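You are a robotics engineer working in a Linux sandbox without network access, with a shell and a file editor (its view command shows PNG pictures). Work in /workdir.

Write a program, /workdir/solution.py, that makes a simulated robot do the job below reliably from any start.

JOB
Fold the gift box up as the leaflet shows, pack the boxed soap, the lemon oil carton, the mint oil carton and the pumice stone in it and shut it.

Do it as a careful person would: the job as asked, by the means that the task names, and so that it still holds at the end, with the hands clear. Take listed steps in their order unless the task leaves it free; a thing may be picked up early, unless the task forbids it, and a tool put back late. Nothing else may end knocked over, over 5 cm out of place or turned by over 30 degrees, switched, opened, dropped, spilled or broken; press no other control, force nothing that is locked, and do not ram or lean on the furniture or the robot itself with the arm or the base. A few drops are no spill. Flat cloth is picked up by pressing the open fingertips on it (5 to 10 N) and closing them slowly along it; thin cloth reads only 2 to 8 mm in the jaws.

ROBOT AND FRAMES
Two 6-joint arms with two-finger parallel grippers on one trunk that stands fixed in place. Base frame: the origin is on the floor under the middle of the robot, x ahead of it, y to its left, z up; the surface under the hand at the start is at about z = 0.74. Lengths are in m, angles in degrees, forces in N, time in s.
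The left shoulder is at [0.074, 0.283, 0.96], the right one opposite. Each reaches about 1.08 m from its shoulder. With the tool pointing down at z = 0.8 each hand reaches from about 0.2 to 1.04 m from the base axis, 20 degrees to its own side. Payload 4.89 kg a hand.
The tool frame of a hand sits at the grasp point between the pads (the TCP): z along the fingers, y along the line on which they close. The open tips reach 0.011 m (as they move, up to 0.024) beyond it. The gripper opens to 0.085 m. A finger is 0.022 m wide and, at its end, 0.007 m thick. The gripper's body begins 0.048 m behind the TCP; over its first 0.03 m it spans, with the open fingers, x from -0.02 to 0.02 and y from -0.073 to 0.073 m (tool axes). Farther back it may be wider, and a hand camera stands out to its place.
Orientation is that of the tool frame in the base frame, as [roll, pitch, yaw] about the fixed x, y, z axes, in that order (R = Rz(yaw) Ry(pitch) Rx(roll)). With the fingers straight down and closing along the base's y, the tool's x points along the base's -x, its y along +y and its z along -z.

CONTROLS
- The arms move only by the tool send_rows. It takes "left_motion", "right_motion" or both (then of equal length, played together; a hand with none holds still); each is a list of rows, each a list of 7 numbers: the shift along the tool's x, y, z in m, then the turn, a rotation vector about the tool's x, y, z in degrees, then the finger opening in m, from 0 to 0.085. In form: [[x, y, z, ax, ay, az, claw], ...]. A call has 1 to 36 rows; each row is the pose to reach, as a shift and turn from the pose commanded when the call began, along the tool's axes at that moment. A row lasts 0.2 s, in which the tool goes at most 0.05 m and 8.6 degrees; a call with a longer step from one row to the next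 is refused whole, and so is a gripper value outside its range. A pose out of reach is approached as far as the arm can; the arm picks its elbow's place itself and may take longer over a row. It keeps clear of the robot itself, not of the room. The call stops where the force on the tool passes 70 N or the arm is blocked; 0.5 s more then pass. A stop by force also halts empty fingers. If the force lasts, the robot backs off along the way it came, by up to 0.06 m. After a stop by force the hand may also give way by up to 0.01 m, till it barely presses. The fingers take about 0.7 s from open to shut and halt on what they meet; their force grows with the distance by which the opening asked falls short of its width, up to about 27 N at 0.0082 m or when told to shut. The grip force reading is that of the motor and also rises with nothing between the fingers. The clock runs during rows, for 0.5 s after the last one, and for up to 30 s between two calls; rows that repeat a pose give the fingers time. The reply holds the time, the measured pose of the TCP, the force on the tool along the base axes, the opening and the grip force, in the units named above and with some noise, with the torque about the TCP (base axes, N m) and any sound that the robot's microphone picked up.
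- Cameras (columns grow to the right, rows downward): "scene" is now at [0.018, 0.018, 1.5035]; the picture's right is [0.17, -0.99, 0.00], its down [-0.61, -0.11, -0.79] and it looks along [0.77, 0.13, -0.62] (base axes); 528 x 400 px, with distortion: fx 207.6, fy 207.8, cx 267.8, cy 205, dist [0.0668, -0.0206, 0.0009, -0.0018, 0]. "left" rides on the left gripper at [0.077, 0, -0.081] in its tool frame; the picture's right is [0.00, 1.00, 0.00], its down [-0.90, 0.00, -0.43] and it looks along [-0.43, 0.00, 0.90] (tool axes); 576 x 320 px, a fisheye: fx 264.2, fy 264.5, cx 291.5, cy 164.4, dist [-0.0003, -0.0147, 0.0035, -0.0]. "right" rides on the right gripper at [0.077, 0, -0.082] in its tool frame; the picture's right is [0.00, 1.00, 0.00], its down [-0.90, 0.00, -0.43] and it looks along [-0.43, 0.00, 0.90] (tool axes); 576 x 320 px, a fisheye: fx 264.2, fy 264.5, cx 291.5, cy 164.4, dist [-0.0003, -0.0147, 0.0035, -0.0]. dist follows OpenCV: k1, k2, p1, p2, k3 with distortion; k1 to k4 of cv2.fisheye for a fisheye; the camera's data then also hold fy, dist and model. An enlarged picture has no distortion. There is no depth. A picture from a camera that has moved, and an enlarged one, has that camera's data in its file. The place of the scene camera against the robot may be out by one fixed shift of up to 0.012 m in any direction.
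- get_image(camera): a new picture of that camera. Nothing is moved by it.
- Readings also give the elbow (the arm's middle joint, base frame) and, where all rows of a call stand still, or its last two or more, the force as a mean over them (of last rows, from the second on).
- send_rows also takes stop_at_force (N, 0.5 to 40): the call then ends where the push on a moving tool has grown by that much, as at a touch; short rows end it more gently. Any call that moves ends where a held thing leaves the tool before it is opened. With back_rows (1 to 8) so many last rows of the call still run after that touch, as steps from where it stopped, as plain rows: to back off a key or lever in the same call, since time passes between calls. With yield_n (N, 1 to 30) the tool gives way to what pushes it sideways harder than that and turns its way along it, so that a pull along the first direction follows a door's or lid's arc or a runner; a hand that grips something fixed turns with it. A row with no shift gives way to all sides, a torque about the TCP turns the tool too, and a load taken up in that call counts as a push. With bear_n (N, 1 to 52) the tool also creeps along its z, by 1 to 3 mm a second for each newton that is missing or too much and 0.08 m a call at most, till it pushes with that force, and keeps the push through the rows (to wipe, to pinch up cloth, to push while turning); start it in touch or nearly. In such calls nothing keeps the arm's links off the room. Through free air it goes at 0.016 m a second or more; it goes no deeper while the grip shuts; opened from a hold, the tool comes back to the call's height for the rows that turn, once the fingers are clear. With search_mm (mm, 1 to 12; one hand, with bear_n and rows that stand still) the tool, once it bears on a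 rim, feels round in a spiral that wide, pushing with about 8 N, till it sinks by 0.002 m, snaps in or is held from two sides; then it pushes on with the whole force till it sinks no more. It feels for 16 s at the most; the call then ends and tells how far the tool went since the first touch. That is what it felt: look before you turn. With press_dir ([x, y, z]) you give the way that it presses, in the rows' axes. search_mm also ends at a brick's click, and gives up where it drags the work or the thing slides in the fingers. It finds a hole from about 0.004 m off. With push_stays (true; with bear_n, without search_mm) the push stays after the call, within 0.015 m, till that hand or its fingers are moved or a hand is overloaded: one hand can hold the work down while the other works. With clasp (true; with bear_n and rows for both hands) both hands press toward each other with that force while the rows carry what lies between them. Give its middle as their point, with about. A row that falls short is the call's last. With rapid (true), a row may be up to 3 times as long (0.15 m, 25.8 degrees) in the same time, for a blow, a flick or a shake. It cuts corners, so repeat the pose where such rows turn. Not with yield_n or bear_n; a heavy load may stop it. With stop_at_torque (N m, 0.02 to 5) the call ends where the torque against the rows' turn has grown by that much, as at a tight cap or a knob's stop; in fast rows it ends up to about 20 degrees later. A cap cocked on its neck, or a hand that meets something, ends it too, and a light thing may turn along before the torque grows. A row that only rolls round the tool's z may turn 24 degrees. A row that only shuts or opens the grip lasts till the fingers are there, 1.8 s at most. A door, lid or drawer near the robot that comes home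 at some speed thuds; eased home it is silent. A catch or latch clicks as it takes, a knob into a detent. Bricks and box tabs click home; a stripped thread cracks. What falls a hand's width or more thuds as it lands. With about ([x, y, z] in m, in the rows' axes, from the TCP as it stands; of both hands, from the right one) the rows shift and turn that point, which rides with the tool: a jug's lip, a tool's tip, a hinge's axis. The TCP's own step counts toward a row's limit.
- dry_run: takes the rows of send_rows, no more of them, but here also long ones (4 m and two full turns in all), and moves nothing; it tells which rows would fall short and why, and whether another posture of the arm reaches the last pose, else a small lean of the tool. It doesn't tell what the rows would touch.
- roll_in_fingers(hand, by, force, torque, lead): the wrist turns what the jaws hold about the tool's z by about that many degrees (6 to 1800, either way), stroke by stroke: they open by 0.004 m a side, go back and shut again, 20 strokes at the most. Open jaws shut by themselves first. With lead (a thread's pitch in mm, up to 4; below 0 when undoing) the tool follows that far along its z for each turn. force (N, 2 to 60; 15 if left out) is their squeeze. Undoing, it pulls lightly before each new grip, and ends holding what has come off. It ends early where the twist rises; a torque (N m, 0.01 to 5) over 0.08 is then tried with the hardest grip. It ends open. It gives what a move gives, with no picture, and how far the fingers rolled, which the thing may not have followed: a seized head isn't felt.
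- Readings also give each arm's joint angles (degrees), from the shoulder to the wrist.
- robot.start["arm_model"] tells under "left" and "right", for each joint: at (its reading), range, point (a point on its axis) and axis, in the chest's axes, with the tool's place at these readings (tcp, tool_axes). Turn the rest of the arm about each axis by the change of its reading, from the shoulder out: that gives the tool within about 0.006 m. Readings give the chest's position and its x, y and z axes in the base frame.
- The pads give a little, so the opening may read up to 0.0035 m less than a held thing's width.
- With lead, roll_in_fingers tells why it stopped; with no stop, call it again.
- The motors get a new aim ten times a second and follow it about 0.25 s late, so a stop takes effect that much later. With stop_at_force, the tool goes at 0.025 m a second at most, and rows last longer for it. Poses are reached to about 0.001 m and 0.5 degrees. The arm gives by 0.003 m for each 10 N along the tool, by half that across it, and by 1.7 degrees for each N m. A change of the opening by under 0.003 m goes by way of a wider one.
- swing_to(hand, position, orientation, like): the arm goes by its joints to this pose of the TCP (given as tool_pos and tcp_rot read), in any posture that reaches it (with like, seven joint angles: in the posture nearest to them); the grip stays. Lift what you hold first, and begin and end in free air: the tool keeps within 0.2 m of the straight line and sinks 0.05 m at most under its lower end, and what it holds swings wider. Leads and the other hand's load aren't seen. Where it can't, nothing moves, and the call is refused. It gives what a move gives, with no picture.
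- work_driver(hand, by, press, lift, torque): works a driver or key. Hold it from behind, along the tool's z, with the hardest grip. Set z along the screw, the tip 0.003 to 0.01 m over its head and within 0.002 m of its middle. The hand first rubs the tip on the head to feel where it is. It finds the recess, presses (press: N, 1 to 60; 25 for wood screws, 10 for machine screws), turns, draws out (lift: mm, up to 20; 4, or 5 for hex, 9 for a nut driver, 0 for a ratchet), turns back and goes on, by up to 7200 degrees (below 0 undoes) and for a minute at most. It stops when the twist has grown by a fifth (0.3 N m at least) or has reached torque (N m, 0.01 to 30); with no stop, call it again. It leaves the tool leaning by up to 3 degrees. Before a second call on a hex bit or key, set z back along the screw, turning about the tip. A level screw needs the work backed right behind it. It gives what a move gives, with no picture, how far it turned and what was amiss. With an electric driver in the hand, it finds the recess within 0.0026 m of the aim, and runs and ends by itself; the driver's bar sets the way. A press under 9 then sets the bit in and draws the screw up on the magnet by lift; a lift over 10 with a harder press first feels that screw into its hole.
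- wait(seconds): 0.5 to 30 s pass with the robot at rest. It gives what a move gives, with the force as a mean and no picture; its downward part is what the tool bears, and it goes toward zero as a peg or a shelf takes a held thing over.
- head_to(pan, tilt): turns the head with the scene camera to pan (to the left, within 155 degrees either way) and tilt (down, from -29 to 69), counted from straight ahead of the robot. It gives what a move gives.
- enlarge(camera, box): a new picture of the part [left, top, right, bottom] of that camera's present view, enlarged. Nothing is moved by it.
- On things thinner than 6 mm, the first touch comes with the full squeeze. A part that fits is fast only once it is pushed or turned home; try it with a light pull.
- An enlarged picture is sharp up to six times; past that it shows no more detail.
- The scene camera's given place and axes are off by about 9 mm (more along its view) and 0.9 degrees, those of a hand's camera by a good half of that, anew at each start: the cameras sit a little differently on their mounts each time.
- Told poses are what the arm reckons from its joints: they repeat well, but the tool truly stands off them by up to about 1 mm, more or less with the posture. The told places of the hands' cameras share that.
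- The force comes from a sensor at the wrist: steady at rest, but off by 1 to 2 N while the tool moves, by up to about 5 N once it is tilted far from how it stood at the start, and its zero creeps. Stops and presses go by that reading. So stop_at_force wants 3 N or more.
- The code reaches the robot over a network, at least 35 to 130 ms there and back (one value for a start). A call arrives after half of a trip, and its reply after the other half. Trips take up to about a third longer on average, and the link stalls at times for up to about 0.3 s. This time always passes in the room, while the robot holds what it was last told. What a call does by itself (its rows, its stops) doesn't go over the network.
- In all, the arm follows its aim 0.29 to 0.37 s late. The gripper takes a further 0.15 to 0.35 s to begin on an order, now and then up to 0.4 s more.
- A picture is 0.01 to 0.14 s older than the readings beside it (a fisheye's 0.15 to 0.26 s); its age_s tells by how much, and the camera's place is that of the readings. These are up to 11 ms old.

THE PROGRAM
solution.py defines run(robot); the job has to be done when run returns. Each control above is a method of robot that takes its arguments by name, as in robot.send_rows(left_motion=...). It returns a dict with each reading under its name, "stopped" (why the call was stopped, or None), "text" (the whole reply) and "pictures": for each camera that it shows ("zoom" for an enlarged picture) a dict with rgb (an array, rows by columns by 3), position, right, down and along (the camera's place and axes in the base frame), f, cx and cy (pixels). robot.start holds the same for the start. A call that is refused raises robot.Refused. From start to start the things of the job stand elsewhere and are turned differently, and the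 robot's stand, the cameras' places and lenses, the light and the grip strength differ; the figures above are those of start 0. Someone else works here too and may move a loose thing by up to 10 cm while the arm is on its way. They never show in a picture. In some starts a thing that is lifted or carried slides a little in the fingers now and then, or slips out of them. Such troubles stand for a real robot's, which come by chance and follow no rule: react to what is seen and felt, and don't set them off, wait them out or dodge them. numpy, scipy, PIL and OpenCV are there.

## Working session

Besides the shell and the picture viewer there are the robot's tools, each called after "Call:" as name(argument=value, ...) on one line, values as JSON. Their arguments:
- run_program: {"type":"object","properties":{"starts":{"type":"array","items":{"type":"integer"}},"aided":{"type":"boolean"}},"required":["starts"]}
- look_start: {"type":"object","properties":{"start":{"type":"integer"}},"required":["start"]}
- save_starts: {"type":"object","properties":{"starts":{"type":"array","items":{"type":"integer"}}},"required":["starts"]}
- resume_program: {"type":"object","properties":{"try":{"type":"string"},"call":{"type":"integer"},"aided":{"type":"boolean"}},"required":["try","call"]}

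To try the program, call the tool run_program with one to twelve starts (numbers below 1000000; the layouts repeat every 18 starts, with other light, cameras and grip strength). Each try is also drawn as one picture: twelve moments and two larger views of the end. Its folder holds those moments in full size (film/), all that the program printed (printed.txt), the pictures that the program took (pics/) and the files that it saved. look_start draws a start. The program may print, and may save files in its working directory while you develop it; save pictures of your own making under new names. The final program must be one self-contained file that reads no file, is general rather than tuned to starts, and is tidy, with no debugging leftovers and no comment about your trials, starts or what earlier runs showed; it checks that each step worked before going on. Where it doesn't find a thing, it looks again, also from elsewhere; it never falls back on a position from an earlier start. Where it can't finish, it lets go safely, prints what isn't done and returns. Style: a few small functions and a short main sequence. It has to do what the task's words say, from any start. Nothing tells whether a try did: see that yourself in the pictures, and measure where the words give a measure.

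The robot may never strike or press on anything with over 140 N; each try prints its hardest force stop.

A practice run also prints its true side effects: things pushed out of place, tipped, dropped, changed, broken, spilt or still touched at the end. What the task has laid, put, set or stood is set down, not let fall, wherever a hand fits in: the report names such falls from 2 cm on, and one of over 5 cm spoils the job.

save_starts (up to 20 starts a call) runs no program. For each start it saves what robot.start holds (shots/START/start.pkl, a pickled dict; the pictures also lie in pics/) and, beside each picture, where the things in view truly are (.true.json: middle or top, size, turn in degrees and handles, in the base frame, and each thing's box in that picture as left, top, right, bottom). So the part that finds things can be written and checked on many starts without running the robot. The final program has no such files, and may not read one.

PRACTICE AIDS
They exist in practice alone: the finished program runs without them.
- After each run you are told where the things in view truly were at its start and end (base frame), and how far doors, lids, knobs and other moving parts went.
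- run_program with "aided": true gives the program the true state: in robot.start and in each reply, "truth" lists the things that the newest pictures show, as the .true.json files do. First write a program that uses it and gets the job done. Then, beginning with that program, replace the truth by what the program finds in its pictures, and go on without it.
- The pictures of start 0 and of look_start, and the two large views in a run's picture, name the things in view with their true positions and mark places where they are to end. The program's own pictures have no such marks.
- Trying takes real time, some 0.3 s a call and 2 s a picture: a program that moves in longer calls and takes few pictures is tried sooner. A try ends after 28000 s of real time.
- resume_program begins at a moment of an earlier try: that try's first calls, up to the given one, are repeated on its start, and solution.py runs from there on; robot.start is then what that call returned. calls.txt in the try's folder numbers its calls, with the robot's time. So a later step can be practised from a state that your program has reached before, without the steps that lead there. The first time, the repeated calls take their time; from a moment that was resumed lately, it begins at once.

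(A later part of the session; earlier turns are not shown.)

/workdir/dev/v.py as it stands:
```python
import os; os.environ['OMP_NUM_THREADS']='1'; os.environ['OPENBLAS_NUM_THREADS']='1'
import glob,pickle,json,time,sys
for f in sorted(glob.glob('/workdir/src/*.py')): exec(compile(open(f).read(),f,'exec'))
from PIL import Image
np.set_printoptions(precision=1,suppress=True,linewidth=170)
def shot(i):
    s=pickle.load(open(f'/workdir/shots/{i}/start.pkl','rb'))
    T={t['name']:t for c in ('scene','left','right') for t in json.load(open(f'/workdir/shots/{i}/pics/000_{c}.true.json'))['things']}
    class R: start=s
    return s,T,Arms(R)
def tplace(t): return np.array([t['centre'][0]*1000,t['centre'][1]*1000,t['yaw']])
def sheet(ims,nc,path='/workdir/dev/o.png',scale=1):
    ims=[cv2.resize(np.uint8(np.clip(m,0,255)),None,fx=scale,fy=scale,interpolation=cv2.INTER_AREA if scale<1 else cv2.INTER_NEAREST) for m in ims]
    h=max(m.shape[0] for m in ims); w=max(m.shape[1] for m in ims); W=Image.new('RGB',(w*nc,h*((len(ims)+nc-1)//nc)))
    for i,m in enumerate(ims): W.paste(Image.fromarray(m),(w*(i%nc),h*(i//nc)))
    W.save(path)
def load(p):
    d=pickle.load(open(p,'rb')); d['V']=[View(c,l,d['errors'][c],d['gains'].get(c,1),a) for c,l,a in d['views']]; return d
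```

```bash
cd /workdir; cat src/c_plan.py src/f_steps.py; cat /tmp/t2.py
```

```text
# ---------------------------------------------------------------- planning

# One step of the job.  `leads` and `helpers` list the ways the two hands can do it, each as a
# stack of key poses; `support` are the points of the box that have to rest on the table.
Step = namedtuple("Step", "name action check result leads helpers support hands")
Choice = namedtuple("Choice", "margin hand lead helper")
NO_CHOICE = Choice(-np.inf, None, None, None)
AMPLE = 30.0


def other(hand):
    return HANDS[1 - HANDS.index(hand)]


def nearer(point):
    return min(HANDS, key=lambda hand: np.linalg.norm(point - SHOULDER[hand]))


def both_ways(keys):
    """A path as it is and with the fingers swapped."""
    return [stack(keys), stack([flipped(at) for at in keys])]


def gaps(balls, points):
    """How far each ball is from the nearest of the points in a tree."""
    return points.query(balls, distance_upper_bound=160)[0] - BALL_RADII[:balls.shape[-2]]


def gap_between(balls, others):
    """The least gap from one hand's balls, in all their poses, to each set of the other's."""
    first, second = balls.reshape(-1, 3), others.reshape(-1, 3)
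    apart = np.sqrt(np.maximum(np.sum(second ** 2, 1)[:, None] + np.sum(first ** 2, 1) - 2 * second @ first.T, 0))
    apart = (apart - np.resize(BALL_RADII, len(first))).min(1) - np.resize(BALL_RADII, len(second))
    return apart.reshape(len(others), -1).min(1)


def holds(spots, shapes):
    """Poses in which a hand can press on one of the spots, clear of the card in all these shapes."""
    poses = [edge_pose(spot, down(toward, lean), 0, (FINGER_HALF, 0, 0))
             for lean in (28, 14, 42) for spot in spots for toward in range(0, 360, 30)]
    poses = stack([way for at in poses for way in (at, flipped(at))])
    card = np.vstack([card_points(shape) for shape in shapes])
    clear = gaps(posture("left", poses).balls[:, :14], cKDTree(card[card[:, 2] > spots[0][2] + 5])).min(1) > 2
    return pick(poses, (clear, None))


def difference(start, end):
    """From one place of the box to another, turning the short way."""
    change = np.array(end - start, float)
    change[..., 2] = wrap(change[..., 2])
    return change


def effort(start, end):
    return np.linalg.norm(difference(start, end) / [100, 100, 30], axis=-1)


class Room:
    """The table's near edge and what stands on the table."""

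    def __init__(self, normal, offset, obstacles):
        self.normal, self.offset = np.array([*normal, 0.0]), offset
        self.obstacles, self.tall = cKDTree(obstacles), obstacles[obstacles[:, 2] > 50]
        self.ground = cKDTree(obstacles[obstacles[:, 2] == 0, :2])

    def depth(self, points):
        """How far points lie behind the table's edge."""
        return points @ self.normal - self.offset

    def freedom(self, hand, poses, obstacles=None):
        """For paths of key poses: the least margin to the arm's limits and the room, and the balls."""
        slack, roll, balls = posture(hand, poses)
        margin = np.minimum(slack - 12, 2 * (171 - abs(roll))).min(-1)
        margin[np.ptp(roll, axis=-1) > 150] = -np.inf
        margin[(balls[..., 4:, 2] - BALL_RADII[4:]).min((-1, -2)) < 2] = -np.inf
        open_ways = margin > 0
        if open_ways.any():
            apart = gaps(balls[open_ways], self.obstacles if obstacles is None else obstacles)
            margin[open_ways] = np.minimum(margin[open_ways], apart.min((-1, -2)))
        return np.minimum(margin, AMPLE), balls

    def choose(self, step, box):
        """The hands and the variants that do a step with most to spare."""
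        best, footing = NO_CHOICE, self.depth(box(step.support)).min() + 20
        for hand in step.hands if footing > 0 else ():
            margins, balls = self.freedom(hand, carried(box, step.leads))
            margins = np.minimum(margins, footing)
            if margins.max() <= max(best.margin, 0):
                continue
            if step.helpers is None:
                best = Choice(margins.max(), hand, margins.argmax(), None)
                continue
            spare, helper_balls = self.freedom(other(hand), carried(box, step.helpers))
            for lead in np.flatnonzero(margins > 0):
                ways = np.flatnonzero(spare > max(best.margin, 0))
                if margins[lead] > best.margin and len(ways):
                    apart = gap_between(balls[lead], helper_balls[ways])
                    total = np.minimum(np.minimum(spare[ways], apart), margins[lead])
                    if total.max() > best.margin:
                        best = Choice(total.max(), hand, lead, ways[total.argmax()])
        return best

    def places(self, outline):
        """Places and turns for the box, all over the free near part of the table."""
        along = np.cross(Z, self.normal)
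        spots = [self.normal * (self.offset + depth) + along * shift
                 for depth in range(80, 260, 20) for shift in range(-500, 501, 25)]
        places = np.array([(*spot[:2], yaw) for spot in spots for yaw in range(-180, 180, 15)
                           if all(np.hypot(*(spot - SHOULDER[hand])[:2]) < 1120 for hand in HANDS)])
        return places[self.elbow_room(places, outline) > 20]

    def elbow_room(self, places, outline):
        """For each place of the box, the gap from its outline to the things on the table."""
        places = np.atleast_2d(places)
        c, s = cos(places[:, 2:]), sin(places[:, 2:])
        x, y = outline[:, 0], outline[:, 1]
        points = np.stack([places[:, :1] + c * x - s * y, places[:, 1:2] + s * x + c * y], axis=-1)
        return self.ground.query(points, distance_upper_bound=80)[0].min(1)

    def margins(self, steps, place, needed):
        """The margins of as many steps in a row as can be done at a place."""
        margins = (self.choose(step, on_table(*place)).margin for step in steps)
        return list(itertools.takewhile(lambda margin: margin >= needed, margins))

    def work_place(self, steps, outline, now):
        """The place where most steps in a row can be done, and their margins there."""
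        places = self.places(outline)
        best = (0, -np.inf, None, [])
        for place in places[np.argsort(effort(now, places))]:
            needed = best[1] + effort(now, place)
            if not best[0] or self.margins(steps[best[0]:][:1], place, 10) or (
                    needed < AMPLE and self.margins(steps[best[0] - 1:][:1], place, needed)):
                margins = self.margins(steps, place, 10)
                score = (len(margins), min(margins, default=-np.inf) - effort(now, place))
                if score > best[:2]:
                    best = (*score, place, margins)
        if not best[0]:
            raise Trouble("there is no place within reach for it")
        return best[2:]

    def slide_toward(self, outline, now, goal):
        """The end of the first leg of a way along which the box can slide to the goal."""
        needed = min(15, self.elbow_room(now, outline)[0] - 2)
        places = self.places(outline)
        places = places[effort(now, places) > 0.3]
        for via in [goal, *places[np.argsort(effort(now, places) + effort(places, goal))]]:
            way = [start + part * difference(start, end) for start, end in ((now, via), (via, goal))
                   for part in np.linspace(0, 1, 12)]
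            if self.elbow_room(way, outline).min() >= needed:
                return via
        raise Trouble("there is no room to slide the box")


# ---------------------------------------------------------------- the steps of the job

FLOOR_SPOTS = [(x, y, CARD) for x in (0, -35, 35) for y in (0, 32, -25)]
FRONT_SPOTS = [(x, y, CARD) for x in (0, -18, 18) for y in (-92, -86)]
LID_SPOTS = [(x, y, CARD) for x, y in ((0, 180), (-30, 180), (30, 180), (0, 205), (0, 155))]
FLOOR_SUPPORT = np.array([(x, y, 0) for x in (-80, 80) for y in (-66, 66)], float)
LID_SUPPORT = np.vstack([FLOOR_SUPPORT, [(-80, 235, 0), (80, 235, 0)]])


def stands(name, least, job):
    return job.shape[name] >= least


def is_locked(job):
    return job.arms.heard.count("click") >= 2


def is_shut(least, job):
    return job.shape["back"] + job.shape["lid"] > least


def is_packed(name, job):
    """Whether one of the goods has been set down in its slot and shows inside the box's walls."""
    if np.linalg.norm(job.box.inverse()(job.goods[name].origin)[:2] - GOODS[name].slot) > 15:
        return False
    for view in job.views:
        rgb, clear, points = view.plan_view(job.box.origin + Z * (CARD + GOODS[name].size[2]), 130, 1.5)
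        inside = (abs(job.box.inverse()(points)[..., :2]) < [84, 60]).all(-1)
        if np.sum(is_good(rgb, name) & clear & inside) > 150:
            return True
    return False


def list_steps(job):
    """The steps, in the leaflet's order."""
    steps, shape = [], dict(FLAT)

    def add(name, action, check, result, leads, spots=None, passing=(), support=FLOOR_SUPPORT, helpers=None, hands=HANDS):
        shapes = [dict(shape), {**shape, **dict(passing)}, {**shape, **result}]
        shape.update(result)
        steps.append(Step(name, action, check, result, stack(leads), holds(spots, shapes) if spots else helpers, support, hands))

    def add_crease(name, length, top, newtons, rest, least, spots=FLOOR_SPOTS, support=FLOOR_SUPPORT):
        start = corner_at(length + 8, 0, 1, yaw=SKEW)
        keys = [raised(start, 75), start, push_pose(length, 60), push_pose(length, top)]
        add(f"fold the {name}", partial(crease, name, length, top, newtons), partial(stands, name, least), {name: rest},
            both_ways([panel_frame(name)(at) for at in keys]), spots, {name: top}, support)

    for side in HANDS:
        add_crease(f"{side} side", 43.3, 143, 11, 83, 72)
    for (s, side), (t, end) in itertools.product(((1, "right"), (-1, "left")), ((-1, "front"), (1, "back"))):
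        approach, push, bend, _ = ear_paths(s, t)
        name = f"{side} {end} ear"
        add(f"fold the {name}", partial(fold_ear, s, t), partial(stands, name, 65), {name: 86},
            both_ways([*approach, push[-1], bend[3], bend[-1]]), FLOOR_SPOTS, {name: 150})
    add_crease("rim", 49, 125, 0, 60, 42, FRONT_SPOTS)
    approach, rise, lower = roll_paths()
    add("raise the front wall and roll it in", roll_in, is_locked,
        {"front": 89, "rim": 86, "inner": 93, "left side": 89, "right side": 89},
        both_ways([approach[0], rise[0], rise[-1], lower[2], lower[-1]]), FLOOR_SPOTS, {"front": 90, "rim": 80})
    for side in HANDS:
        add_crease(f"{side} wing", 35, 140, 8, 84, 72, LID_SPOTS, LID_SUPPORT)
    add_crease("flap", 34.5, 105, 0, 50, 35, LID_SPOTS, LID_SUPPORT)
    swings = [[backed(wing_grip(s, 0, 30), 60)] + [wing_grip(s, back) for back in (0, 30, 60, 90)] for s in (-1, 1)]
    add("raise the back wall", raise_back, partial(stands, "back", 28), {"back": 39},
        both_ways(swings[0]) + both_ways(swings[1]), FLOOR_SPOTS, {"back": 90})
    for name in GOODS:
        hand = nearer(job.goods[name].origin)
        leads = [stack([slot(raised(grip, height)) for height in (0, 70)])
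                 for grip in [at for _, at in picks(job, name, hand)] or grips(name) for slot in slot_frames(name)]
        add(f"pack the {name}", partial(pack, name), partial(is_packed, name), {}, leads, hands=[hand])
    approach, over = lid_paths()
    closed = {"back": 88, "lid": 92, "flap": 86}
    add("shut the box", shut, partial(is_shut, 166), closed,
        both_ways([*approach, over[2], over[5], lid_straddle(90, 61)]),
        helpers=stack(both_ways([front_push((0, -74, 38), 35), flap_push(60, 35, 29, 20), flap_push(80, 108, 16)])))
    add("press the lid home", press_lid, partial(is_shut, 176.5), closed,
        [way for at in LID_PRESSES for way in both_ways([raised(at, 60), at])])
    return steps
exec(open('/workdir/dev/v.py').read())
for f in sorted(glob.glob('/workdir/runs/051_start*/*_state.pkl')):
    S=pickle.load(open(f,'rb'))
    if S['step']!='fold the front': continue
    class J: pass
    job=J(); job.room=Room(*S['room']); job.box=on_table(*S['box']); job.shape=S['shape']; job.goods={n:Frame(*g) for n,g in S['goods'].items()}
    job.goods_points=lambda but=None: Job.goods_points(job,but)
    steps=list_steps(job); i=6
    c=job.room.choose(steps[i],job.box); z=-steps[i].helpers.axes[c.helper or 0,0][:,2]
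    print(f[-26:],S['box'],len(steps[i].helpers.tip),steps[i].helpers.tip[c.helper or 0,0],round(bearing(z)),round(np.degrees(np.arccos(z[2]))),[round(max(-1,job.room.choose(st,job.box).margin)) for st in steps[i:i+2]])
```

```bash
cd /workdir; cat src/d_motion.py src/h_main.py
```

```text
# ---------------------------------------------------------------- moving the arms

NOTCH = 3.4


def between(start, end, part):
    twist = Rotation.from_matrix(start.axes.T @ end.axes).as_rotvec()
    return Pose(start.tip + part * (end.tip - start.tip), start.axes @ Rotation.from_rotvec(part * twist).as_matrix(),
                start.width + part * (end.width - start.width))


def tcp(at):
    return at.tip - at.axes[:, 2] * tip_length(at.width)


def rows_needed(start, end, stride):
    shift = max(np.linalg.norm(end.tip - start.tip), np.linalg.norm(tcp(end) - tcp(start)))
    twist = np.degrees(Rotation.from_matrix(start.axes.T @ end.axes).magnitude())
    return max(1, int(np.ceil(max(shift / stride, twist / min(8, 2 * stride)) - 1e-6)))


def row(start, end):
    """One row for the robot.  The opening goes in notches, since the gripper makes a detour for a finer step."""
    twist = Rotation.from_matrix(start.axes.T @ end.axes).as_rotvec(degrees=True)
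    shift = (tcp(end) - tcp(start)) @ start.axes / 1000
    return [float(value) for value in (*shift, *twist, np.clip(round(end.width / NOTCH) * NOTCH, 0, 85) / 1000)]


class Arms:
    """Sends paths to the robot and keeps track of the poses it has been told."""

    def __init__(self, robot):
        self.robot, self.reply, self.heard = robot, robot.start, ""
        self.things = cKDTree([(0, 0, -TABLE)])
        self.told = {hand: pose(Z, None, min(85, self.width(hand))) for hand in HANDS}
        self.told = {hand: self.measured(hand) for hand in HANDS}

    def width(self, hand):
        return 1000 * self.reply[f"{hand}_width"]

    def holds(self, hand):
        return self.width(hand) > self.told[hand].width + NOTCH * 0.6

    def force(self, hand):
        return np.array(self.reply.get(f"{hand}_mean force") or self.reply[f"{hand}_ft_force"])

    def measured(self, hand):
        axes = Rotation.from_euler("xyz", self.reply[f"{hand}_tcp_rot"], degrees=True).as_matrix()
        width = self.told[hand].width
        return pose(1000 * np.array(self.reply[f"{hand}_tool_pos"]) - Z * TABLE + axes[:, 2] * tip_length(width),
                    axes, width)

    def lag(self, hand):
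        return np.linalg.norm(self.measured(hand).tip - self.told[hand].tip)

    def wait(self, seconds):
        self.reply = self.robot.wait(seconds=seconds)

    def move(self, paths, stride, carrying=False, **options):
        """Plays equally long paths, at most `stride` mm a row.  Tells whether a touch ended them."""
        rows, last = {hand: [] for hand in paths}, dict(self.told)
        for ends in zip(*paths.values()):
            count = max(rows_needed(last[hand], end, stride) for hand, end in zip(paths, ends))
            for hand, end in zip(paths, ends):
                rows[hand] += [between(last[hand], end, part / count) for part in range(1, count + 1)]
                last[hand] = end
        while all(rows.values()):
            sent = {hand: rest[:36] for hand, rest in rows.items()}
            self.reply = self.robot.send_rows(**options, **{
                f"{hand}_motion": [row(self.told[hand], at) for at in part] for hand, part in sent.items()})
            self.heard += str(self.reply.get("heard") or "")
            self.told.update({hand: part[-1] for hand, part in sent.items()})
            stopped = self.reply["stopped"]
            if stopped:
                return self.after_stop(stopped, rows, stride, carrying, options)
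            if "out of reach" in self.reply["text"] and max(map(self.lag, paths)) > 8:
                self.told = {hand: self.measured(hand) for hand in HANDS}
                raise Trouble("a pose was out of reach")
            rows = {hand: rest[36:] for hand, rest in rows.items()}
        return False

    def after_stop(self, stopped, rows, stride, carrying, options):
        """Card that slides off the fingers also stops a call; then the rest of it is played."""
        done = re.search(r"row (\d+)", stopped)
        done = int(done.group(1)) if done else 1
        for hand, rest in rows.items():
            self.told[hand] = rest[min(done, len(rest)) - 1]
        self.told = {hand: self.measured(hand) for hand in HANDS}
        if "as was asked" in stopped:
            return True
        if carrying or "left the tool" not in stopped:
            raise Trouble(stopped)
        return self.move({hand: rest[min(done, len(rest) - 1):] for hand, rest in rows.items()}, stride, **options)

    def press(self, hand, direction, newtons, path, stride=20, **options):
        """Pushes with a set force all along a path."""
        self.move({hand: path}, stride, bear_n=newtons,
                  press_dir=[float(value) for value in direction @ self.told[hand].axes], **options)
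        self.told[hand] = self.measured(hand)

    def settle(self, hand):
        """In free air, where a hand follows its orders, takes out what pressing has added to them."""
        self.told[hand] = between(self.told[hand], self.measured(hand), 0.9 if self.lag(hand) > 1.5 else 0.3)

    def balls(self, hand):
        return posture(hand, self.told[hand]).balls

    def travel(self, hand, end, carrying=False):
        """Draws a hand back from among the things, then goes round them and the other arm."""
        start = backed(self.told[hand], 75) if self.told[hand].tip[2] < 60 else self.told[hand]
        path = free_way(hand, start, end, self.things, self.balls(other(hand)), 35 if carrying else 18)
        self.move({hand: [between(self.told[hand], start, 0.3), start] + path}, 45, carrying)
        self.settle(hand)


class Hand:
    """One arm, commanded in some frame.  In the odd ways of a step its fingers are swapped."""

    def __init__(self, arms, name, frame, way=0):
        self.arms, self.name, self.frame, self.way, self.flip = arms, name, frame, way, way % 2

    def within(self, frame):
        return Hand(self.arms, self.name, self.frame(frame), self.way)

    def world(self, path):
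        return [self.frame(flipped(at) if self.flip else at) for at in path]

    def local(self, at):
        return self.frame.inverse()(flipped(at) if self.flip else at)

    def where(self):
        return self.local(self.arms.measured(self.name))

    def force(self):
        return self.arms.force(self.name) @ self.frame.axes

    def go(self, path, stride, **options):
        return self.arms.move({self.name: self.world(path)}, stride, **options)

    def fly(self, path, stride=20, **options):
        """A move that ends in free air."""
        self.go(path, stride, **options)
        self.arms.settle(self.name)

    def travel(self, at, **options):
        self.arms.travel(self.name, *self.world([at]), **options)

    def touch(self, at, stride, newtons=3):
        """Goes toward a pose and tells whether something stopped it."""
        return self.go([at], stride, stop_at_force=newtons)

    def press(self, direction, newtons, seconds, **options):
        still = [self.arms.told[self.name]] * round(5 * seconds)
        self.arms.press(self.name, self.frame.axes @ direction, newtons, still, **options)

    def grip(self, width):
        """Sets the opening, with the TCP kept still, and returns what it then reads."""
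        at = self.arms.told[self.name]
        at = pose(tcp(at) + at.axes[:, 2] * tip_length(width), at.axes, width)
        self.arms.move({self.name: [at] * 5}, 20)
        return self.arms.width(self.name)


def sweep(hand, stops):
    """Poses from stop to stop, with the last joint turning evenly and so within its range."""
    path = []
    for start, end in zip(stops, stops[1:]):
        rolls = posture(hand, stack([start, end])).roll
        tilt = np.degrees(np.linalg.norm(end.axes[:, 2] - start.axes[:, 2]))
        count = int(max(np.linalg.norm(end.tip - start.tip) / 36, (np.ptp(rolls) + tilt) / 7)) + 1
        for part in np.arange(1, count + 1) / count:
            def mix(first, second):
                return first + part * (second - first)
            path.append(rolled_to(hand, mix(start.tip, end.tip), unit(mix(start.axes[:, 2], end.axes[:, 2])),
                                  mix(*rolls), mix(start.width, end.width)))
    return path


def free_way(hand, start, end, things, other_balls, wanted):
    """A path through the air that keeps clear of the things, the table and the other arm."""
    def clearance(poses):
        slack, _, balls = posture(hand, poses)
        return np.min([slack + 5, gaps(balls, things).min(1), gap_between(other_balls, balls),
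                       (balls[..., 2] - BALL_RADII).min(1)], axis=0)

    at_ends = clearance(stack([start, end]))
    random, tried = np.random.default_rng(0), []
    for attempt in range(200):
        stops = [start, end]
        if attempt:
            homeward = unit((SHOULDER[hand] - end.tip) * [1, 1, 0])
            spread = min(20 + 3 * attempt, 130)
            detours = [random.normal(0, spread, 3) * [1, 1, 0.5] + (Z + homeward / 2) * spread for _ in stops]
            stops[1:1] = [at._replace(tip=at.tip + detour) for at, detour in zip(stops, detours)]
        path = sweep(hand, stops)
        poses = stack(path)
        from_ends = np.linalg.norm(poses.tip[:, None] - [start.tip, end.tip], axis=-1)
        needed = np.minimum(wanted, (at_ends - 3 + 0.15 * from_ends).min(1))
        tried.append(((clearance(poses) - needed).min(), path))
        if tried[-1][0] >= 0:
            break
    spare, path = max(tried, key=lambda option: option[0])
    if spare < -10:
        raise Trouble(f"there is no free way for the {hand} hand")
    return path


# ---------------------------------------------------------------- the job

class Job:
    """The arms, the cameras and all that is known of the room, the box and the goods."""

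    def __init__(self, robot):
        self.robot, self.arms = robot, Arms(robot)
        self.eyes = Eyes(robot, self.arms)
        self.room = self.box = None
        self.shape, self.goods, self.views = dict(FLAT), {}, []

    def survey(self):
        """Finds the blank, the table and the goods, turning the head to other sides if need be."""
        pan, tilt = self.robot.start["head pan, tilt"]
        for attempt, swing in enumerate((0, 0, -25, 25, -55, 55)):
            if attempt:
                self.robot.head_to(pan=pan + swing, tilt=(tilt + 42) / 2)
            ahead = np.array([distance * heading(pan + swing + side)
                              for distance in range(600, 1101, 50) for side in range(-27, 28, 3)])
            for hand in HANDS:
                tips = [distance * heading(-side * SIDES[hand]) + 290 * Z
                        for distance in (680, 760, 840, 920) for side in (55, 65, 75, 85)]
                self.unblock(hand, [rolled_to(hand, tip, -Z, 0, 85) for tip in tips], ahead)
            try:
                return self.take_stock()
            except Trouble as trouble:
                print(f"survey: {trouble}")
        raise Trouble("the things of the job were not found")

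    def take_stock(self):
        """Looks at the blank from several sides, which also tells how the cameras sit."""
        eyes = self.eyes
        wide = eyes.overview()
        self.box = search_box(wide, FLAT)
        if not self.box:
            raise Trouble("the blank is not in sight")
        wide = eyes.balanced(wide, self.box)
        self.room, board = search_room(wide, self.box)
        views = [eyes.close_up(self.box(card_points(FLAT)))]
        goods_view = eyes.close_up(board + 150 * np.array([X, -X, Y, -Y]))
        views.append(eyes.balanced(self.view_from_above(self.box((0, 40, 0))), self.box))
        self.stand_back(other(views[-1].camera))
        views += [eyes.balanced(eyes.view(hand), self.box) for hand in HANDS]
        self.box, fitting = eyes.calibrate(views, self.box)
        if fitting < 0.85:
            raise Trouble("the views of the blank disagree")
        eyes.wide = eyes.renewed(wide)
        self.room, board = search_room(eyes.wide, self.box)
        self.goods = {name: Frame(board) for name in GOODS}
        self.search_goods([name for name in GOODS if not self.find_good(name, eyes.renewed(goods_view), 190)])

    def goods_points(self, but=None):
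        return np.vstack([np.empty((0, 3))] + [frame(block_points(GOODS[name].size))
                                               for name, frame in self.goods.items() if name != but])

    def note_things(self):
        card = self.box(card_points(self.shape))
        self.arms.things = cKDTree(np.vstack([self.room.obstacles.data, card, self.goods_points()]))

    def unblock(self, hand, poses, points):
        """Takes a hand to the first of the poses in which its arm hides least of the points."""
        slack, roll, balls = posture(hand, stack(poses))
        cramped = (slack < 15) | (abs(roll) > 170) | (gaps(balls, self.arms.things).min(1) < 10)
        hidden = hidden_share(balls, self.eyes.head, points)
        for index in np.argsort(cramped + hidden + 0.003 * np.arange(len(poses)))[:4]:
            with suppress(Trouble):
                return self.arms.travel(hand, poses[index])

    def stand_back(self, *hands):
        """Takes hands to where they hide nothing and their cameras see the box."""
        self.note_things()
        points = np.vstack([self.box(card_points(self.shape)), self.goods_points()[::4]])
        for hand in hands:
            offsets = [distance * heading(bearing(self.box.origin) - side * SIDES[hand])
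                       for distance in (320, 400, 480) for side in (112, 127, 97, 142, 82)]
            self.unblock(hand, [pose(self.box.origin + offset + 270 * Z, down(bearing(offset), 18), 85)
                                for offset in offsets], points)

    def view_from_above(self, point):
        """A picture from the nearer hand, held over a point for that moment."""
        hand = nearer(point)
        inward = bearing(point) + 100 * SIDES[hand]
        self.note_things()
        self.arms.travel(hand, pose(point + 215 * Z + 50 * heading(inward), down(inward), 85))
        view = self.eyes.view(hand)
        self.stand_back(hand)
        return view

    def let_go(self):
        for hand in filter(self.arms.holds, HANDS):
            Hand(self.arms, hand, self.box).grip(min(85, self.arms.width(hand) + 20))
        self.stand_back(*HANDS)

    def look(self, before=None):
        """With the hands clear, finds the box and how far its creases have come from the angles `before`."""
        before = before or {}
        shapes = [{**self.shape, **{name: angle + part * (self.shape[name] - angle) for name, angle in before.items()}}
                  for part in ((1, 0.5, 0) if before else (1,))]
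        outline = np.vstack([card_points(shape) for shape in shapes])
        hand_views = [self.eyes.view(hand) for hand in HANDS]
        for attempt in range(4):
            self.views = [self.eyes.close_up(self.box(outline)), *hand_views]
            fits = [fit_box(self.views, self.box, shape) for shape in shapes]
            scores = [sum(view.mismatch(box, shape) for view in self.views) + 150 * index
                      for index, (box, shape, _) in enumerate(fits)]
            box, shape, fitting = fits[np.argmin(scores)]
            if fitting > 0.72:
                self.box = box
                self.shape.update({name: ear_angle(self.views, box, shape, name) if "ear" in name else shape[name]
                                   for name in before})
                return self.note_things()
            self.box = search_box(self.eyes.overview(), shapes[attempt % len(shapes)], self.box.origin, 450) or self.box
        raise Trouble("the box is not to be made out")

    def confirm(self):
        """With a hand over the box, makes sure that it still stands where it did, as far as that shows."""
        for camera in ("scene", *sorted(HANDS, key=lambda hand: -self.arms.told[hand].tip[2])):
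            view = self.eyes.view(camera) if camera in HANDS else self.eyes.close_up(self.box(card_points(self.shape)))
            if view.area(view.silhouette(self.box, self.shape), self.box) > 18000:
                box, _, fitting = fit_box([view], self.box, self.shape)
                if fitting < 0.6 or np.hypot(*(box.origin - self.box.origin)[:2]) > 6:
                    raise Trouble("the box is no longer where it stood")
                return

    def find_good(self, name, view, half):
        """Looks for one of the goods round its last known place, on the board or off it."""
        last = self.goods[name]
        score, frame = search_good(view, name, last.origin, half, range(0, 180, 10))
        if score < (0.5 if GOODS[name].bulge else 0.3):
            return False
        level = BOARD if self.room.ground.query(frame.origin[:2])[0] < 9 else 0
        _, frame = search_good(view, name, frame.origin * [1, 1, 0] + Z * level, 90,
                               place_of(frame)[2] + np.arange(-12, 13, 2))
        yaw = place_of(last)[2]
        self.goods[name] = Frame(frame.origin, turn(Z, yaw + wrap(place_of(frame)[2] - yaw, 180)))
        self.note_things()
        return True

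    def search_goods(self, names):
        """Looks farther afield for goods, with each camera in turn and then from above."""
        for name in names:
            last = self.goods[name].origin
            around = last + np.array([X, -X, Y, -Y])[:, None] * [[180], [380]]
            views = [partial(self.eyes.close_up, around[:, 0]), partial(self.eyes.close_up, around[:, 1]),
                     *(partial(self.eyes.view, hand) for hand in HANDS),
                     *(partial(self.view_from_above, point) for point in (self.box.origin, last))]
            if not any(self.find_good(name, view(), 500) for view in views):
                raise Trouble(f"the {name} is not in sight")

    def make_room(self, steps):
        """Slides the box, where need be, to a place at which the next steps can be done."""
        if self.room.margins(steps[:1], place_of(self.box), 6):
            return
        outline = card_points(self.shape)
        goal, margins = self.room.work_place(steps, outline, place_of(self.box))
        for _ in range(6):
            slide(self, self.room.slide_toward(outline, place_of(self.box), goal))
            self.look()
            if len(self.room.margins(steps, place_of(self.box), min(15, min(margins) - 4))) >= len(margins):
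                return
            if effort(place_of(self.box), goal) < 0.1:
                return

    def attempt(self, step):
        choice = self.room.choose(step, self.box)
        if choice.margin <= 0:
            raise Trouble("it is out of reach")
        lead = Hand(self.arms, choice.hand, self.box, choice.lead)
        helper = Hand(self.arms, other(choice.hand), self.box)
        if step.helpers is not None and step.helpers.tip.shape[1] == 1:
            pin(self, helper, pick(step.helpers, (choice.helper, 0)), 22)
        else:
            helper.flip = choice.helper == 1
        step.action(self, lead, helper)
        self.shape.update(step.result)
        self.stand_back(lead.name, *[helper.name] * (step.helpers is not None))

    def do_next(self, steps):
        """Does the first of the steps, and again until it is seen to have worked."""
        step = steps[0]
        for attempt in itertools.count():
            if step.check(self):
                return
            if attempt == 4:
                raise Trouble(f"could not {step.name}")
            before = {name: self.shape[name] for name in step.result}
            try:
                self.make_room(steps)
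                self.attempt(step)
            except Trouble as trouble:
                print(f"{step.name}: {trouble}")
                self.let_go()
                self.shape.update(step.result)
            self.look(before)


def run(robot):
    job, steps = Job(robot), []
    try:
        job.survey()
        steps = list_steps(job)
        while steps:
            job.do_next(steps)
            steps.pop(0)
        print("The box is folded, packed and shut.")
    except (Trouble, robot.Refused) as trouble:
        print(f"Stopped: {trouble}.  Not done:", ", ".join(step.name for step in steps) or "everything")
```

```bash
cd /workdir; cat src/e_actions.py; cat dev/trace.py dev/v.py dev/res.sh dev/resume.py dev/ed.py dev/sum.sh dev/lg.sh dev/rl.sh
```

```text
# ---------------------------------------------------------------- folding

def pin(job, hand, at, newtons):
    """Presses the box to the table until this hand is moved again."""
    hand.travel(backed(raised(at, 6), 75))
    job.confirm()
    if hand.touch(raised(at, 6), 8, 5):
        raise Trouble("the hand met something on its way down")
    hand.press(-Z, newtons, 1, push_stays=True)


def lift_edge(hand, length):
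    """Feels for the table and a flat panel's free edge, and lifts the edge.  Returns where it was."""
    start = corner_at(length + 8, 0, 1, yaw=SKEW)
    hand.travel(raised(start, 75))
    hand.fly([raised(start, 7)])
    level = 1.0 + (hand.where().tip[2] if hand.touch(raised(start, -3), 3) else 0)
    hand.go([raised(start, level)], 5)
    if not hand.touch(corner_at(length - 8, level, 1, yaw=SKEW), 1.5):
        raise Trouble("the edge of a panel was not felt")
    edge = length + 8 + hand.where().tip[0] - start.tip[0]
    hand.go(lift_path(length, edge, level), 20)
    hand.go(carry_path(length, edge, level), 20)
    return edge


def crease(name, length, top, newtons, job, hand, _):
    """Bends a panel up to the angle `top`; pressing it there for a while makes the crease keep."""
    hand, shift = hand.within(panel_frame(name)), 0.0
    first = 62 if length < 60 else 44
    if job.shape[name] < 25:
        shift = lift_edge(hand, length) - length
    else:
        first = min(first, job.shape[name] - 10)
        behind = corner_at(length + 15, 12, -1, lean=25)
        hand.travel(raised(behind, 65))
        hand.fly([behind])
    hand.go([push_pose(length, angle, shift) for angle in (*np.arange(first, top, 8), top)], 12)
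    if newtons:
        hand.press(np.array([-sin(top), 0, cos(top)]), newtons, 5)
    leave = [push_pose(length, angle, shift) for angle in (135, 120, 105, 90, 75, 60) if angle <= top]
    hand.fly(leave + [raised(push_pose(length + 12, 55), 45)])


def fold_ear(s, t, job, hand, _):
    approach, push, bend, leave = ear_paths(s, t)
    hand.travel(approach[0])
    hand.fly(approach[1:])
    hand.go(push, 6)
    hand.go(bend, 5)
    job.arms.wait(4)
    hand.fly(leave, 10)


def pinch_walls(hand):
    """Squeezes the inner wall to the front wall, lifting so that its tabs clear the floor."""
    for y, z in [(-63, 11), (-64.5, 14), (-66, 17), (-67, 20), (-68, 23)] * 3:
        hand.go([pose((0, y, z), down(0))] * 4, 4)
        if hand.arms.width(hand.name) < 11:
            hand.go([pose((0, -68, 7), down(0))] * 4, 4)
            return True
    return False


def roll_in(job, hand, _):
    """Raises the front wall, rolls the inner wall over the ears and presses its tabs home."""
    approach, rise, lower = roll_paths()
    if job.shape["inner"] > 30:
        approach, rise = uncurl_paths()
    hand.travel(approach[0])
    hand.fly(approach[1:])
    hand.go(rise, 7)
    hand.go([at for at in lower for _ in range(2)], 4)
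    if not pinch_walls(hand):
        hand.grip(30)
        hand.fly(uncurl_paths()[1][::-1], 8)
        raise Trouble("the inner wall stuck")
    hand.grip(30)
    over_rim = pose((0, -68, 52), down(0))
    hand.fly([opened(raised(over_rim, 15), 30)] + [raised(over_rim, 15)] * 4 + [over_rim])
    hand.press(-Z, 20, 3)
    hand.fly([raised(over_rim, 50)])


def raise_back(job, hand, _):
    """Swings the back wall up by one of the lid's wings."""
    s = (-1, 1)[hand.way // 2]
    hand.travel(backed(wing_grip(s, 0, 30), 60))
    hand.fly([wing_grip(s, 0, 30)])
    if hand.grip(0) < 0.8:
        hand.grip(30)
        raise Trouble("the lid's wing was missed")
    hand.go([wing_grip(s, back) for back in range(5, 91, 5)], 20)
    job.arms.wait(4)
    hand.go([wing_grip(s, back) for back in range(85, 54, -5)], 20)
    hand.grip(30)
    hand.fly([backed(wing_grip(s, 55, 30), 60)])


def shut(job, back_hand, front_hand):
    """One hand folds the lid over while the other stops the box and then tucks the flap in."""
    approach, over = lid_paths()
    stop = front_push((0, -74, 38), 35)
    aside = front_push((0, -100, 38), 35)
    front_hand.travel(raised(aside, 55))
    back_hand.travel(approach[0])
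    job.confirm()
    front_hand.fly([aside, stop])
    back_hand.fly(approach[1:])
    back_hand.go(over, 8)
    front_hand.fly([aside, pose((0, -120, 125), down(-90, 18))])
    back_hand, front_hand = (hand.within(on_table(0, -7, 0)) for hand in (back_hand, front_hand))
    back_hand.go([lid_straddle(62, 70)], 2)
    front_hand.fly([flap_push(60, 35, 29, 20)])
    front_hand.go([flap_push(*at) for at in ((60, 45, 29), (60, 60, 27), (60, 75, 25), (61, 90, 23), (62, 108, 21))], 3)
    for lid, radius, width in ((66, 21, 67), (71, 21, 64), (76, 20, 61), (80, 16, 61)):
        job.arms.move({front_hand.name: front_hand.world([flap_push(lid, 108, radius)] * 2),
                       back_hand.name: back_hand.world([lid_straddle(lid + 1, width)] * 2)}, 3)
    back_hand.go([lid_straddle(84, 61)], 3)
    front_hand.fly([pose((0, -100, 70), down(-90, 18))])
    back_hand.go([lid_straddle(lid, 61) for lid in (86, 90)], 3)
    job.arms.wait(2)
    back_hand.fly([pose((0, 80, 120), lid_straddle(90, 61).axes, 70)], 10)


def press_lid(job, hand, _):
    """Presses the lid's front edge down till it is level with the front wall."""
    at = LID_PRESSES[hand.way // 2]
    hand.travel(raised(at, 60))
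    hand.touch(raised(at, 1), 5, 6)
    hand.press(-Z, 10, 4)
    hand.fly([raised(at, 60)], 10)


# ---------------------------------------------------------------- packing

def grips(name):
    """The ways to hold one of the goods, in its frame: across it or by its ends, upright or leaning."""
    length, width, height = GOODS[name].size
    return [pose((0, 0, height - 13), down(yaw + spin, lean, yaw), across)
            for yaw, across in ((0, width), (180, width), (90, length), (270, length))
            for lean in (0, 15, 30) for spin in (0, 180)]


def slot_frames(name):
    return [Frame((*GOODS[name].slot, CARD), turn(Z, yaw)) for yaw in (0, 180)]


def picks(job, name, hand):
    """The grips in which a hand can take one of the goods, each with its margin."""
    others = cKDTree(np.vstack([job.room.tall, job.box(card_points(job.shape)), job.goods_points(but=name)]))
    paths = carried(job.goods[name], stack([stack([at, raised(at, 70)]) for at in grips(name)]))
    margins = job.room.freedom(hand, paths, others)[0]
    return [(margin, at) for margin, at in zip(margins, grips(name)) if margin > 0]


def plan_carry(job, name, hand):
    """The grip, its opening on the way down and the way round in the slot that leave most to spare."""
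    options = []
    for (spare, grip), slot in itertools.product(picks(job, name, hand), slot_frames(name)):
        path = stack([job.box(slot(raised(grip, height))) for height in (0, 70)])
        margin = min(spare, job.room.freedom(hand, stack([path]))[0][0])
        if margin > 0:
            crosswise = grip.width == GOODS[name].size[1]
            ajar = opened(grip, min(85, grip.width + np.clip(8 + 1.5 * spare, 10, 26)))
            options.append((min(margin, 20) + 20 * crosswise - 10 * grip.axes[2, 2], grip, ajar, slot))
    if not options:
        raise Trouble(f"the {name} cannot be reached")
    return max(options, key=lambda option: option[0])[1:]


def take(job, name, arm):
    """Grips one of the goods, looking at it again from close by.  Returns the grip and the slot."""
    for _ in range(4):
        grip, ajar, slot = plan_carry(job, name, arm)
        expected = job.goods[name]
        job.arms.travel(arm, expected(raised(ajar, 70)))
        seen = job.find_good(name, job.eyes.view(arm), 150)
        if not seen:
            job.stand_back(arm)
            job.search_goods([name])
        if effort(place_of(expected), place_of(job.goods[name])) < 0.3:
            break
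    else:
        raise Trouble(f"the {name} is not where it was seen")
    hand = Hand(job.arms, arm, job.goods[name])
    if not seen:
        hand.travel(raised(ajar, 70))
    hand.fly([raised(ajar, 65), raised(ajar, 36)])
    if hand.touch(ajar, 6, 6):
        raise Trouble(f"the fingers met something beside the {name}")
    if abs(hand.grip(grip.width - 12) - grip.width) > 6:
        hand.grip(ajar.width)
        raise Trouble(f"the {name} was not gripped squarely")
    return grip, slot


def set_down(hand, holding):
    """Lowers what is held till it stands.  Lets go and tells so only if that is at the expected height."""
    hand.fly([raised(holding, 60)], carrying=True)
    hand.touch(raised(holding, -6), 6, 5)
    standing = hand.where().tip[2] < holding.tip[2] + 12
    if standing:
        hand.grip(hand.arms.width(hand.name) + 8)
    hand.fly([raised(hand.where(), 80)], 12)
    return standing


def pack(name, job, hand, _):
    """Carries one of the goods to its slot and sets it down by touch; failing that, puts it back."""
    grip, slot = take(job, name, hand.name)
    hand = Hand(job.arms, hand.name, job.goods[name])
    holding = hand.local(job.arms.told[hand.name])
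    try:
        hand.fly([raised(holding, 60)], 15, carrying=True)
        hand.frame = job.box(slot)
        hand.travel(raised(holding, 66), carrying=True)
        job.confirm()
        if job.arms.width(hand.name) < grip.width - 6:
            raise Trouble(f"the {name} slipped out of the fingers")
        if not set_down(hand, holding):
            raise Trouble(f"the {name} does not go down into its place")
        job.goods[name] = hand.frame
    except Trouble:
        job.arms.wait(1)
        if job.arms.holds(hand.name):
            hand.frame = job.goods[name]
            hand.travel(raised(holding, 66))
            set_down(hand, holding)
        raise


# ---------------------------------------------------------------- sliding the box

def handles(shape):
    """Poses that pinch a side wall, or, while both lie flat, press on one with open fingers."""
    standing = [s for side, s in SIDES.items() if shape[f"{side} side"] > 60]
    if not standing:
        return [pose((112 * s, 0, CARD + 11 * sin(lean)), down(toward + spin, lean, toward), 82)
                for lean in (0, 15, 30) for s in SIDES.values() for toward in (0, 180) for spin in (0, 180)]
    poses = [pose((92.5 * s, 0, 33 - lean / 8), down(toward + spin, lean, toward), 0)
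             for lean in (0, 15, 30, 45) for s in standing for toward in (90, 270) for spin in (0, 180)]
    clear = gaps(posture("left", stack(poses)).balls[:, 4:14], cKDTree(card_points(shape))).min(1) > 2
    return list(itertools.compress(poses, clear))


def plan_slide(job, goal):
    """The hand and the handle that take the box farthest toward the goal, and its frames on the way."""
    now, ways = place_of(job.box), handles(job.shape)
    change = difference(now, goal)
    if ways[0].width:
        change /= max(1, np.hypot(*change[:2]) / 120, abs(change[2]) / 45)
    for part in (1, 0.7, 0.45, 0.25):
        count = int(part * max(np.hypot(*change[:2]) / 10, abs(change[2]) / 3)) + 2
        frames = [on_table(*now + share * change) for share in np.linspace(0, part, count)]
        paths = stack([stack([frame(at) for frame in frames]) for at in ways])
        supported = job.room.depth(paths.tip).min(1) > (50 if ways[0].width else -20)
        margin, hand, way = max((margin * supported[way], hand, -way) for hand in HANDS
                                for way, margin in enumerate(job.room.freedom(hand, paths)[0].clip(0)))
        if margin > 4:
            return hand, ways[-way], frames
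    raise Trouble("no hand can slide the box there")


def slide(job, goal):
    name, handle, frames = plan_slide(job, goal)
    hand = Hand(job.arms, name, job.box)
    if handle.width:
        pin(job, hand, handle, 10)
        path = [frame(hand.where()) for frame in frames]
        job.arms.press(name, -Z, 10, path, 5)
    else:
        hand.travel(backed(opened(handle, 24), 65))
        job.confirm()
        hand.fly([opened(handle, 24)], 12)
        hand.grip(0)
        job.arms.move({name: [frame(handle) for frame in frames]}, 12)
        hand.grip(24)
    job.box = frames[-1]
    job.stand_back(name)

def _trace():
    import pickle, time, traceback, os
    G=globals(); T={}; fresh={}; N=[G.get('N0',0)]; t0=time.time(); J=G['JOBS']=[]; LIMIT=G.get('LIMIT',1900); MAXFAIL=G.get('MAXFAIL',3); fails=[0]
    TN={'front':'front wall','rim':'wall top','inner':'inner wall','back':'back wall','lid':'lid','flap':'lid flap'}
    for s in HANDS: TN.update({f'{s} side':f'{s} side',f'{s} front ear':f'{s} front ear',f'{s} back ear':f'{s} back ear',f'{s} wing':f'{s} lid wing'})
    ab=lambda n:''.join(w[0] for w in n.split()) if ' ' in n else n[:3]
    tp=lambda t:np.array([t['centre'][0]*1000,t['centre'][1]*1000,t['yaw']])
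    log=open('log.txt','w'); f=lambda a:' '.join('%.1f'%x for x in a)
    def P(*a): print(*a,file=log,flush=True)
    G['P']=P
    def say(*a): P('!!',*a); print(*a) if 'Stopped' in str(a) or 'The box is' in str(a) else 0
    class Proxy:
        def __init__(s,r): s.r,s.start,s.Refused=r,r.start,r.Refused
        def __getattr__(s,k):
            def call(**a):
                if time.time()-t0>LIMIT: P('TIME LIMIT'); raise SystemExit
                r=getattr(s.r,k)(**a); N[0]+=1
                for t in r.get('truth',[]): T[t['name']]=fresh[t['name']]=t
                if 'reach' in r.get('text',''): P('TEXT',r['text'][:500].replace('\n',' | '))
                if k=='send_rows':
                    h=[h for h in HANDS if h+'_motion' in a]
                    if J and J[0].box:
                        A=J[0].arms; old=A.reply; A.reply=r; B=J[0].box
                        P(f"     #{N[0]} {r['t']:.0f}s n{len(a[h[0]+'_motion'])}",*[f"{x[0]} {f(B.inverse()(A.measured(x).tip))} w{A.width(x):.1f} F {f(A.force(x)@B.axes)}" for x in h],(r['stopped'] or '')[:110],r.get('heard') or '',
                          ' '.join(f"{ab(n)}={t['now']:.0f}" for n in J[1:] and J[1].result or () for t in r.get('truth',[]) if t['name']=='gift box '+TN[n]),*['box '+f(B.inverse()(np.array(t['centre'])*1000-Z*741)) for t in r.get('truth',[]) if t['name']=='gift box' and G.get('BOXLOG')]); A.reply=old
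                return r
            return call
    def wrap_(cls,name,after=None,before=None):
        o=getattr(cls,name)
        def w(self,*a,**k):
            if before: before(self,*a)
            r=o(self,*a,**k)
            if after: after(self,r,*a)
            return r
        setattr(cls,name,w)
    def err(box): return f(difference(tp(T['gift box']),place_of(box))) if 'gift box' in T else ''
    def dump(tag,job,views,**k):
        pickle.dump(dict(views=[(v.camera,v.lens,v.arms) for v in views],errors=job.eyes.errors,gains=job.eyes.gains,box=place_of(job.box),shape=dict(job.shape),truth=dict(T),**k),open(f'{N[0]:03d}_{tag}.pkl','wb'))
    def state(job):
        return dict(errors=job.eyes.errors,gains=job.eyes.gains,box=place_of(job.box),shape=dict(job.shape),wide=(job.eyes.wide.lens,job.eyes.wide.arms),room=(job.room.normal[:2],job.room.offset,np.array(job.room.obstacles.data)),goods={n:(g.origin,g.axes) for n,g in job.goods.items()},widths={h:job.arms.told[h].width for h in HANDS})
    def looked(job,r,*a):
        P(f"  look #{N[0]} at",f(place_of(job.box)),'err',err(job.box),'fit %.2f'%fit_box(job.views,job.box,job.shape)[2],' '.join(f"{ab(n)}={x:.0f}/{fresh.get('gift box '+TN[n],{}).get('now',np.nan):.0f}" for n,x in job.shape.items() if abs(x)>2))
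        dump('look',job,job.views,before=a[0] if a else None); fresh.clear()
    wrap_(Job,'look',looked)
    wrap_(Job,'confirm',lambda job,r:P('  confirmed err',err(job.box)))
    sg=search_good; SC=[]
    def sg_(*a): r=sg(*a); SC.append(r[0]); return r
    G['search_good']=sg_
    def good(job,r,name,view,half):
        d=difference(tp(T[name]),place_of(job.goods[name])) if name in T else np.zeros(3); d[2]=wrap(d[2],180)
        P('  good',name,view.camera,r,np.round(SC,2),'err',f(d),'z',job.goods[name].origin[2]); SC.clear(); dump('good',job,[view],name=name,at=job.goods[name].origin)
    wrap_(Job,'find_good',good)
    def cal(e,r,views,box): P('  calibrated err',err(r[0]),'fit %.2f'%r[1],{k:f(v) for k,v in e.errors.items()}); dump('cal',J[0],views+[e.wide])
    wrap_(Eyes,'calibrate',cal)
    wrap_(Job,'survey',before=lambda job:J.append(job),after=lambda job,r:P('  room',round(bearing(job.room.normal)),round(job.room.offset),len(job.room.obstacles.data)))
    def att(job,step):
        c=job.room.choose(step,job.box); h=''; J[1:]=[step]
        if c.helper is not None:
            z=-step.helpers.axes[c.helper,0][:,2]; h=f'{f(step.helpers.tip[c.helper,0,:2])} to {bearing(z):.0f} lean {np.degrees(np.arccos(z[2])):.0f}'
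        P(f'== #{N[0]} real {time.time()-t0:.0f} cpu {time.process_time():.0f}',step.name,'%.0f'%c.margin,c.hand,c.lead,h)
        pickle.dump(dict(state(job),step=step.name),open(f'{N[0]:03d}_state.pkl','wb'))
        if G.get('STOP_AT') and step.name.startswith(G['STOP_AT']): raise SystemExit
        fails[0]+=J[2:3]==[] and last[0]==step.name; last[0]=step.name
        if fails[0]>MAXFAIL: P('TOO MANY FAILS'); raise SystemExit
    last=[None]; wrap_(Job,'attempt',before=att)
    wrap_(Room,'work_place',lambda room,r,*a:P(f'  goal cpu {time.process_time():.0f}',f(r[0]),np.round(r[1])))
    ps=plan_slide
    def plan(job,goal):
        r=ps(job,goal); P('  slide',r[0],f(r[1].tip),'toward',f(goal),'to',f(place_of(r[2][-1]))); return r
    G['plan_slide']=plan
    real_print=print
    def pr(*a,**k):
        if k: return real_print(*a,**k)
        P('!!',*a); real_print(str(' '.join(map(str,a)))[:110])
    G['print']=pr
    r0=run
    def run_(robot):
        try: r0(Proxy(robot))
        except SystemExit: pass
        except Exception: P(traceback.format_exc()); real_print(traceback.format_exc()[-400:])
        real_print('last:',last[0],'real %.0f'%(time.time()-t0))
    G['run']=run_
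_trace()
import os; os.environ['OMP_NUM_THREADS']='1'; os.environ['OPENBLAS_NUM_THREADS']='1'
import glob,pickle,json,time,sys
for f in sorted(glob.glob('/workdir/src/*.py')): exec(compile(open(f).read(),f,'exec'))
from PIL import Image
np.set_printoptions(precision=1,suppress=True,linewidth=170)
def shot(i):
    s=pickle.load(open(f'/workdir/shots/{i}/start.pkl','rb'))
    T={t['name']:t for c in ('scene','left','right') for t in json.load(open(f'/workdir/shots/{i}/pics/000_{c}.true.json'))['things']}
    class R: start=s
    return s,T,Arms(R)
def tplace(t): return np.array([t['centre'][0]*1000,t['centre'][1]*1000,t['yaw']])
def sheet(ims,nc,path='/workdir/dev/o.png',scale=1):
    ims=[cv2.resize(np.uint8(np.clip(m,0,255)),None,fx=scale,fy=scale,interpolation=cv2.INTER_AREA if scale<1 else cv2.INTER_NEAREST) for m in ims]
    h=max(m.shape[0] for m in ims); w=max(m.shape[1] for m in ims); W=Image.new('RGB',(w*nc,h*((len(ims)+nc-1)//nc)))
    for i,m in enumerate(ims): W.paste(Image.fromarray(m),(w*(i%nc),h*(i//nc)))
    W.save(path)
def load(p):
    d=pickle.load(open(p,'rb')); d['V']=[View(c,l,d['errors'][c],d['gains'].get(c,1),a) for c,l,a in d['views']]; return d
#!/bin/bash
# usage: res.sh runs/X/NNN_state.pkl [more files]
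cd /workdir; p=$1; shift
python3 -c "
import sys,zlib,base64,os
print('STATE=%r'%base64.b64encode(zlib.compress(open('$p','rb').read())).decode())
print('N0=%d'%int(os.environ.get('N0',os.path.basename('$p')[:3])))" > /tmp/state.py
dev/build.sh dev/opt.py /tmp/state.py dev/resume.py "$@" dev/trace.py

def restore(robot):
    import pickle, base64, zlib
    S=pickle.loads(zlib.decompress(base64.b64decode(STATE)))
    first=robot.wait(seconds=0.5); first['pictures']={'scene':S['wide'][0]}
    robot.start=first
    job=Job(robot); e=job.eyes
    e.errors,e.gains=S['errors'],S['gains']
    e.wide=View('scene',S['wide'][0],e.errors['scene'],e.gains['scene'],S['wide'][1])
    job.room=Room(*S['room']); job.box=on_table(*S['box']); job.shape=S['shape']
    job.goods={n:Frame(*g) for n,g in S['goods'].items()}
    for h in HANDS:
        job.arms.told[h]=job.arms.told[h]._replace(width=globals().get('WIDTHS',S['widths'])[h]); job.arms.told[h]=job.arms.measured(h)
    job.note_things(); JOBS.append(job)
    steps=list_steps(job); names=[s.name for s in steps]
    return job,steps[names.index(S['step']):]
def run(robot):
    job,steps=restore(robot)
    if 'experiment' in globals():
        JOBS[1:]=[steps[0]]
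        return experiment(job,steps)
    try:
        while steps:
            job.do_next(steps); steps.pop(0)
        print("The box is done")
    except (Trouble, robot.Refused) as trouble: print(f"Stopped: {trouble}")
def sub(f,a,b):
    f='/workdir/src/'+[x for x in __import__('os').listdir('/workdir/src') if x.startswith(f)][0]
    s=open(f).read(); assert s.count(a)==1,(f,a,s.count(a)); open(f,'w').write(s.replace(a,b))
def cut(f,a,b,new):
    f='/workdir/src/'+[x for x in __import__('os').listdir('/workdir/src') if x.startswith(f)][0]
    s=open(f).read(); assert s.count(a)==1,(f,a,s.count(a)); i=s.index(a); j=s.index(b,i+1) if b else len(s); open(f,'w').write(s[:i]+new+s[j:])
#!/bin/bash
# usage: sum.sh 051
for d in /workdir/runs/$1_start*; do echo "--- ${d##*_} $(grep -c '^==' $d/log.txt) attempts, $(grep -c '  slide' $d/log.txt) slides; repeats: $(grep '^==' $d/log.txt | sed -E 's/^== #[0-9]+ real [0-9]+ cpu [0-9]+ //; s/ -?[0-9]+ (left|right) [0-9].*//' | uniq -cd | tr -s ' ' | tr '\n' ';')"; grep -E '^!!|Traceback|Error|LIMIT|TOO' $d/log.txt | cut -c1-130 | uniq -c | tail -${2:-4}; done
#!/bin/bash
# usage: lg.sh 051_start22 'pattern' [lines] [nth]
awk -v pat="$2" -v nth=${4:-1} '/^==/ && $0 ~ pat {k++} k>=nth' /workdir/runs/$1/log.txt | sed 's/stopped in row/ROW/; s/; the commanded pose is now the measured one//; s/the held thing left the tool/LEFT/; s/(\(left\|right\) hand)//; s/the push on the tool.*as was asked.*\(  \)/TOUCH /; s/^     //' | cut -c1-170 | head -${3:-20}
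#!/bin/bash
d=$(ls -d /workdir/runs/* | tail -1); sed 's/stopped in row/ROW/; s/; the commanded pose is now the measured one//; s/the held thing left the tool/LEFT/; s/(\(left\|right\) hand)//; s/the force on the tool changed by as much as was asked; the commanded pose now l[a-z ]*/TOUCH /; s/^     //' $d/log.txt | cut -c1-${2:-150} | tail -n +${1:-1}
```

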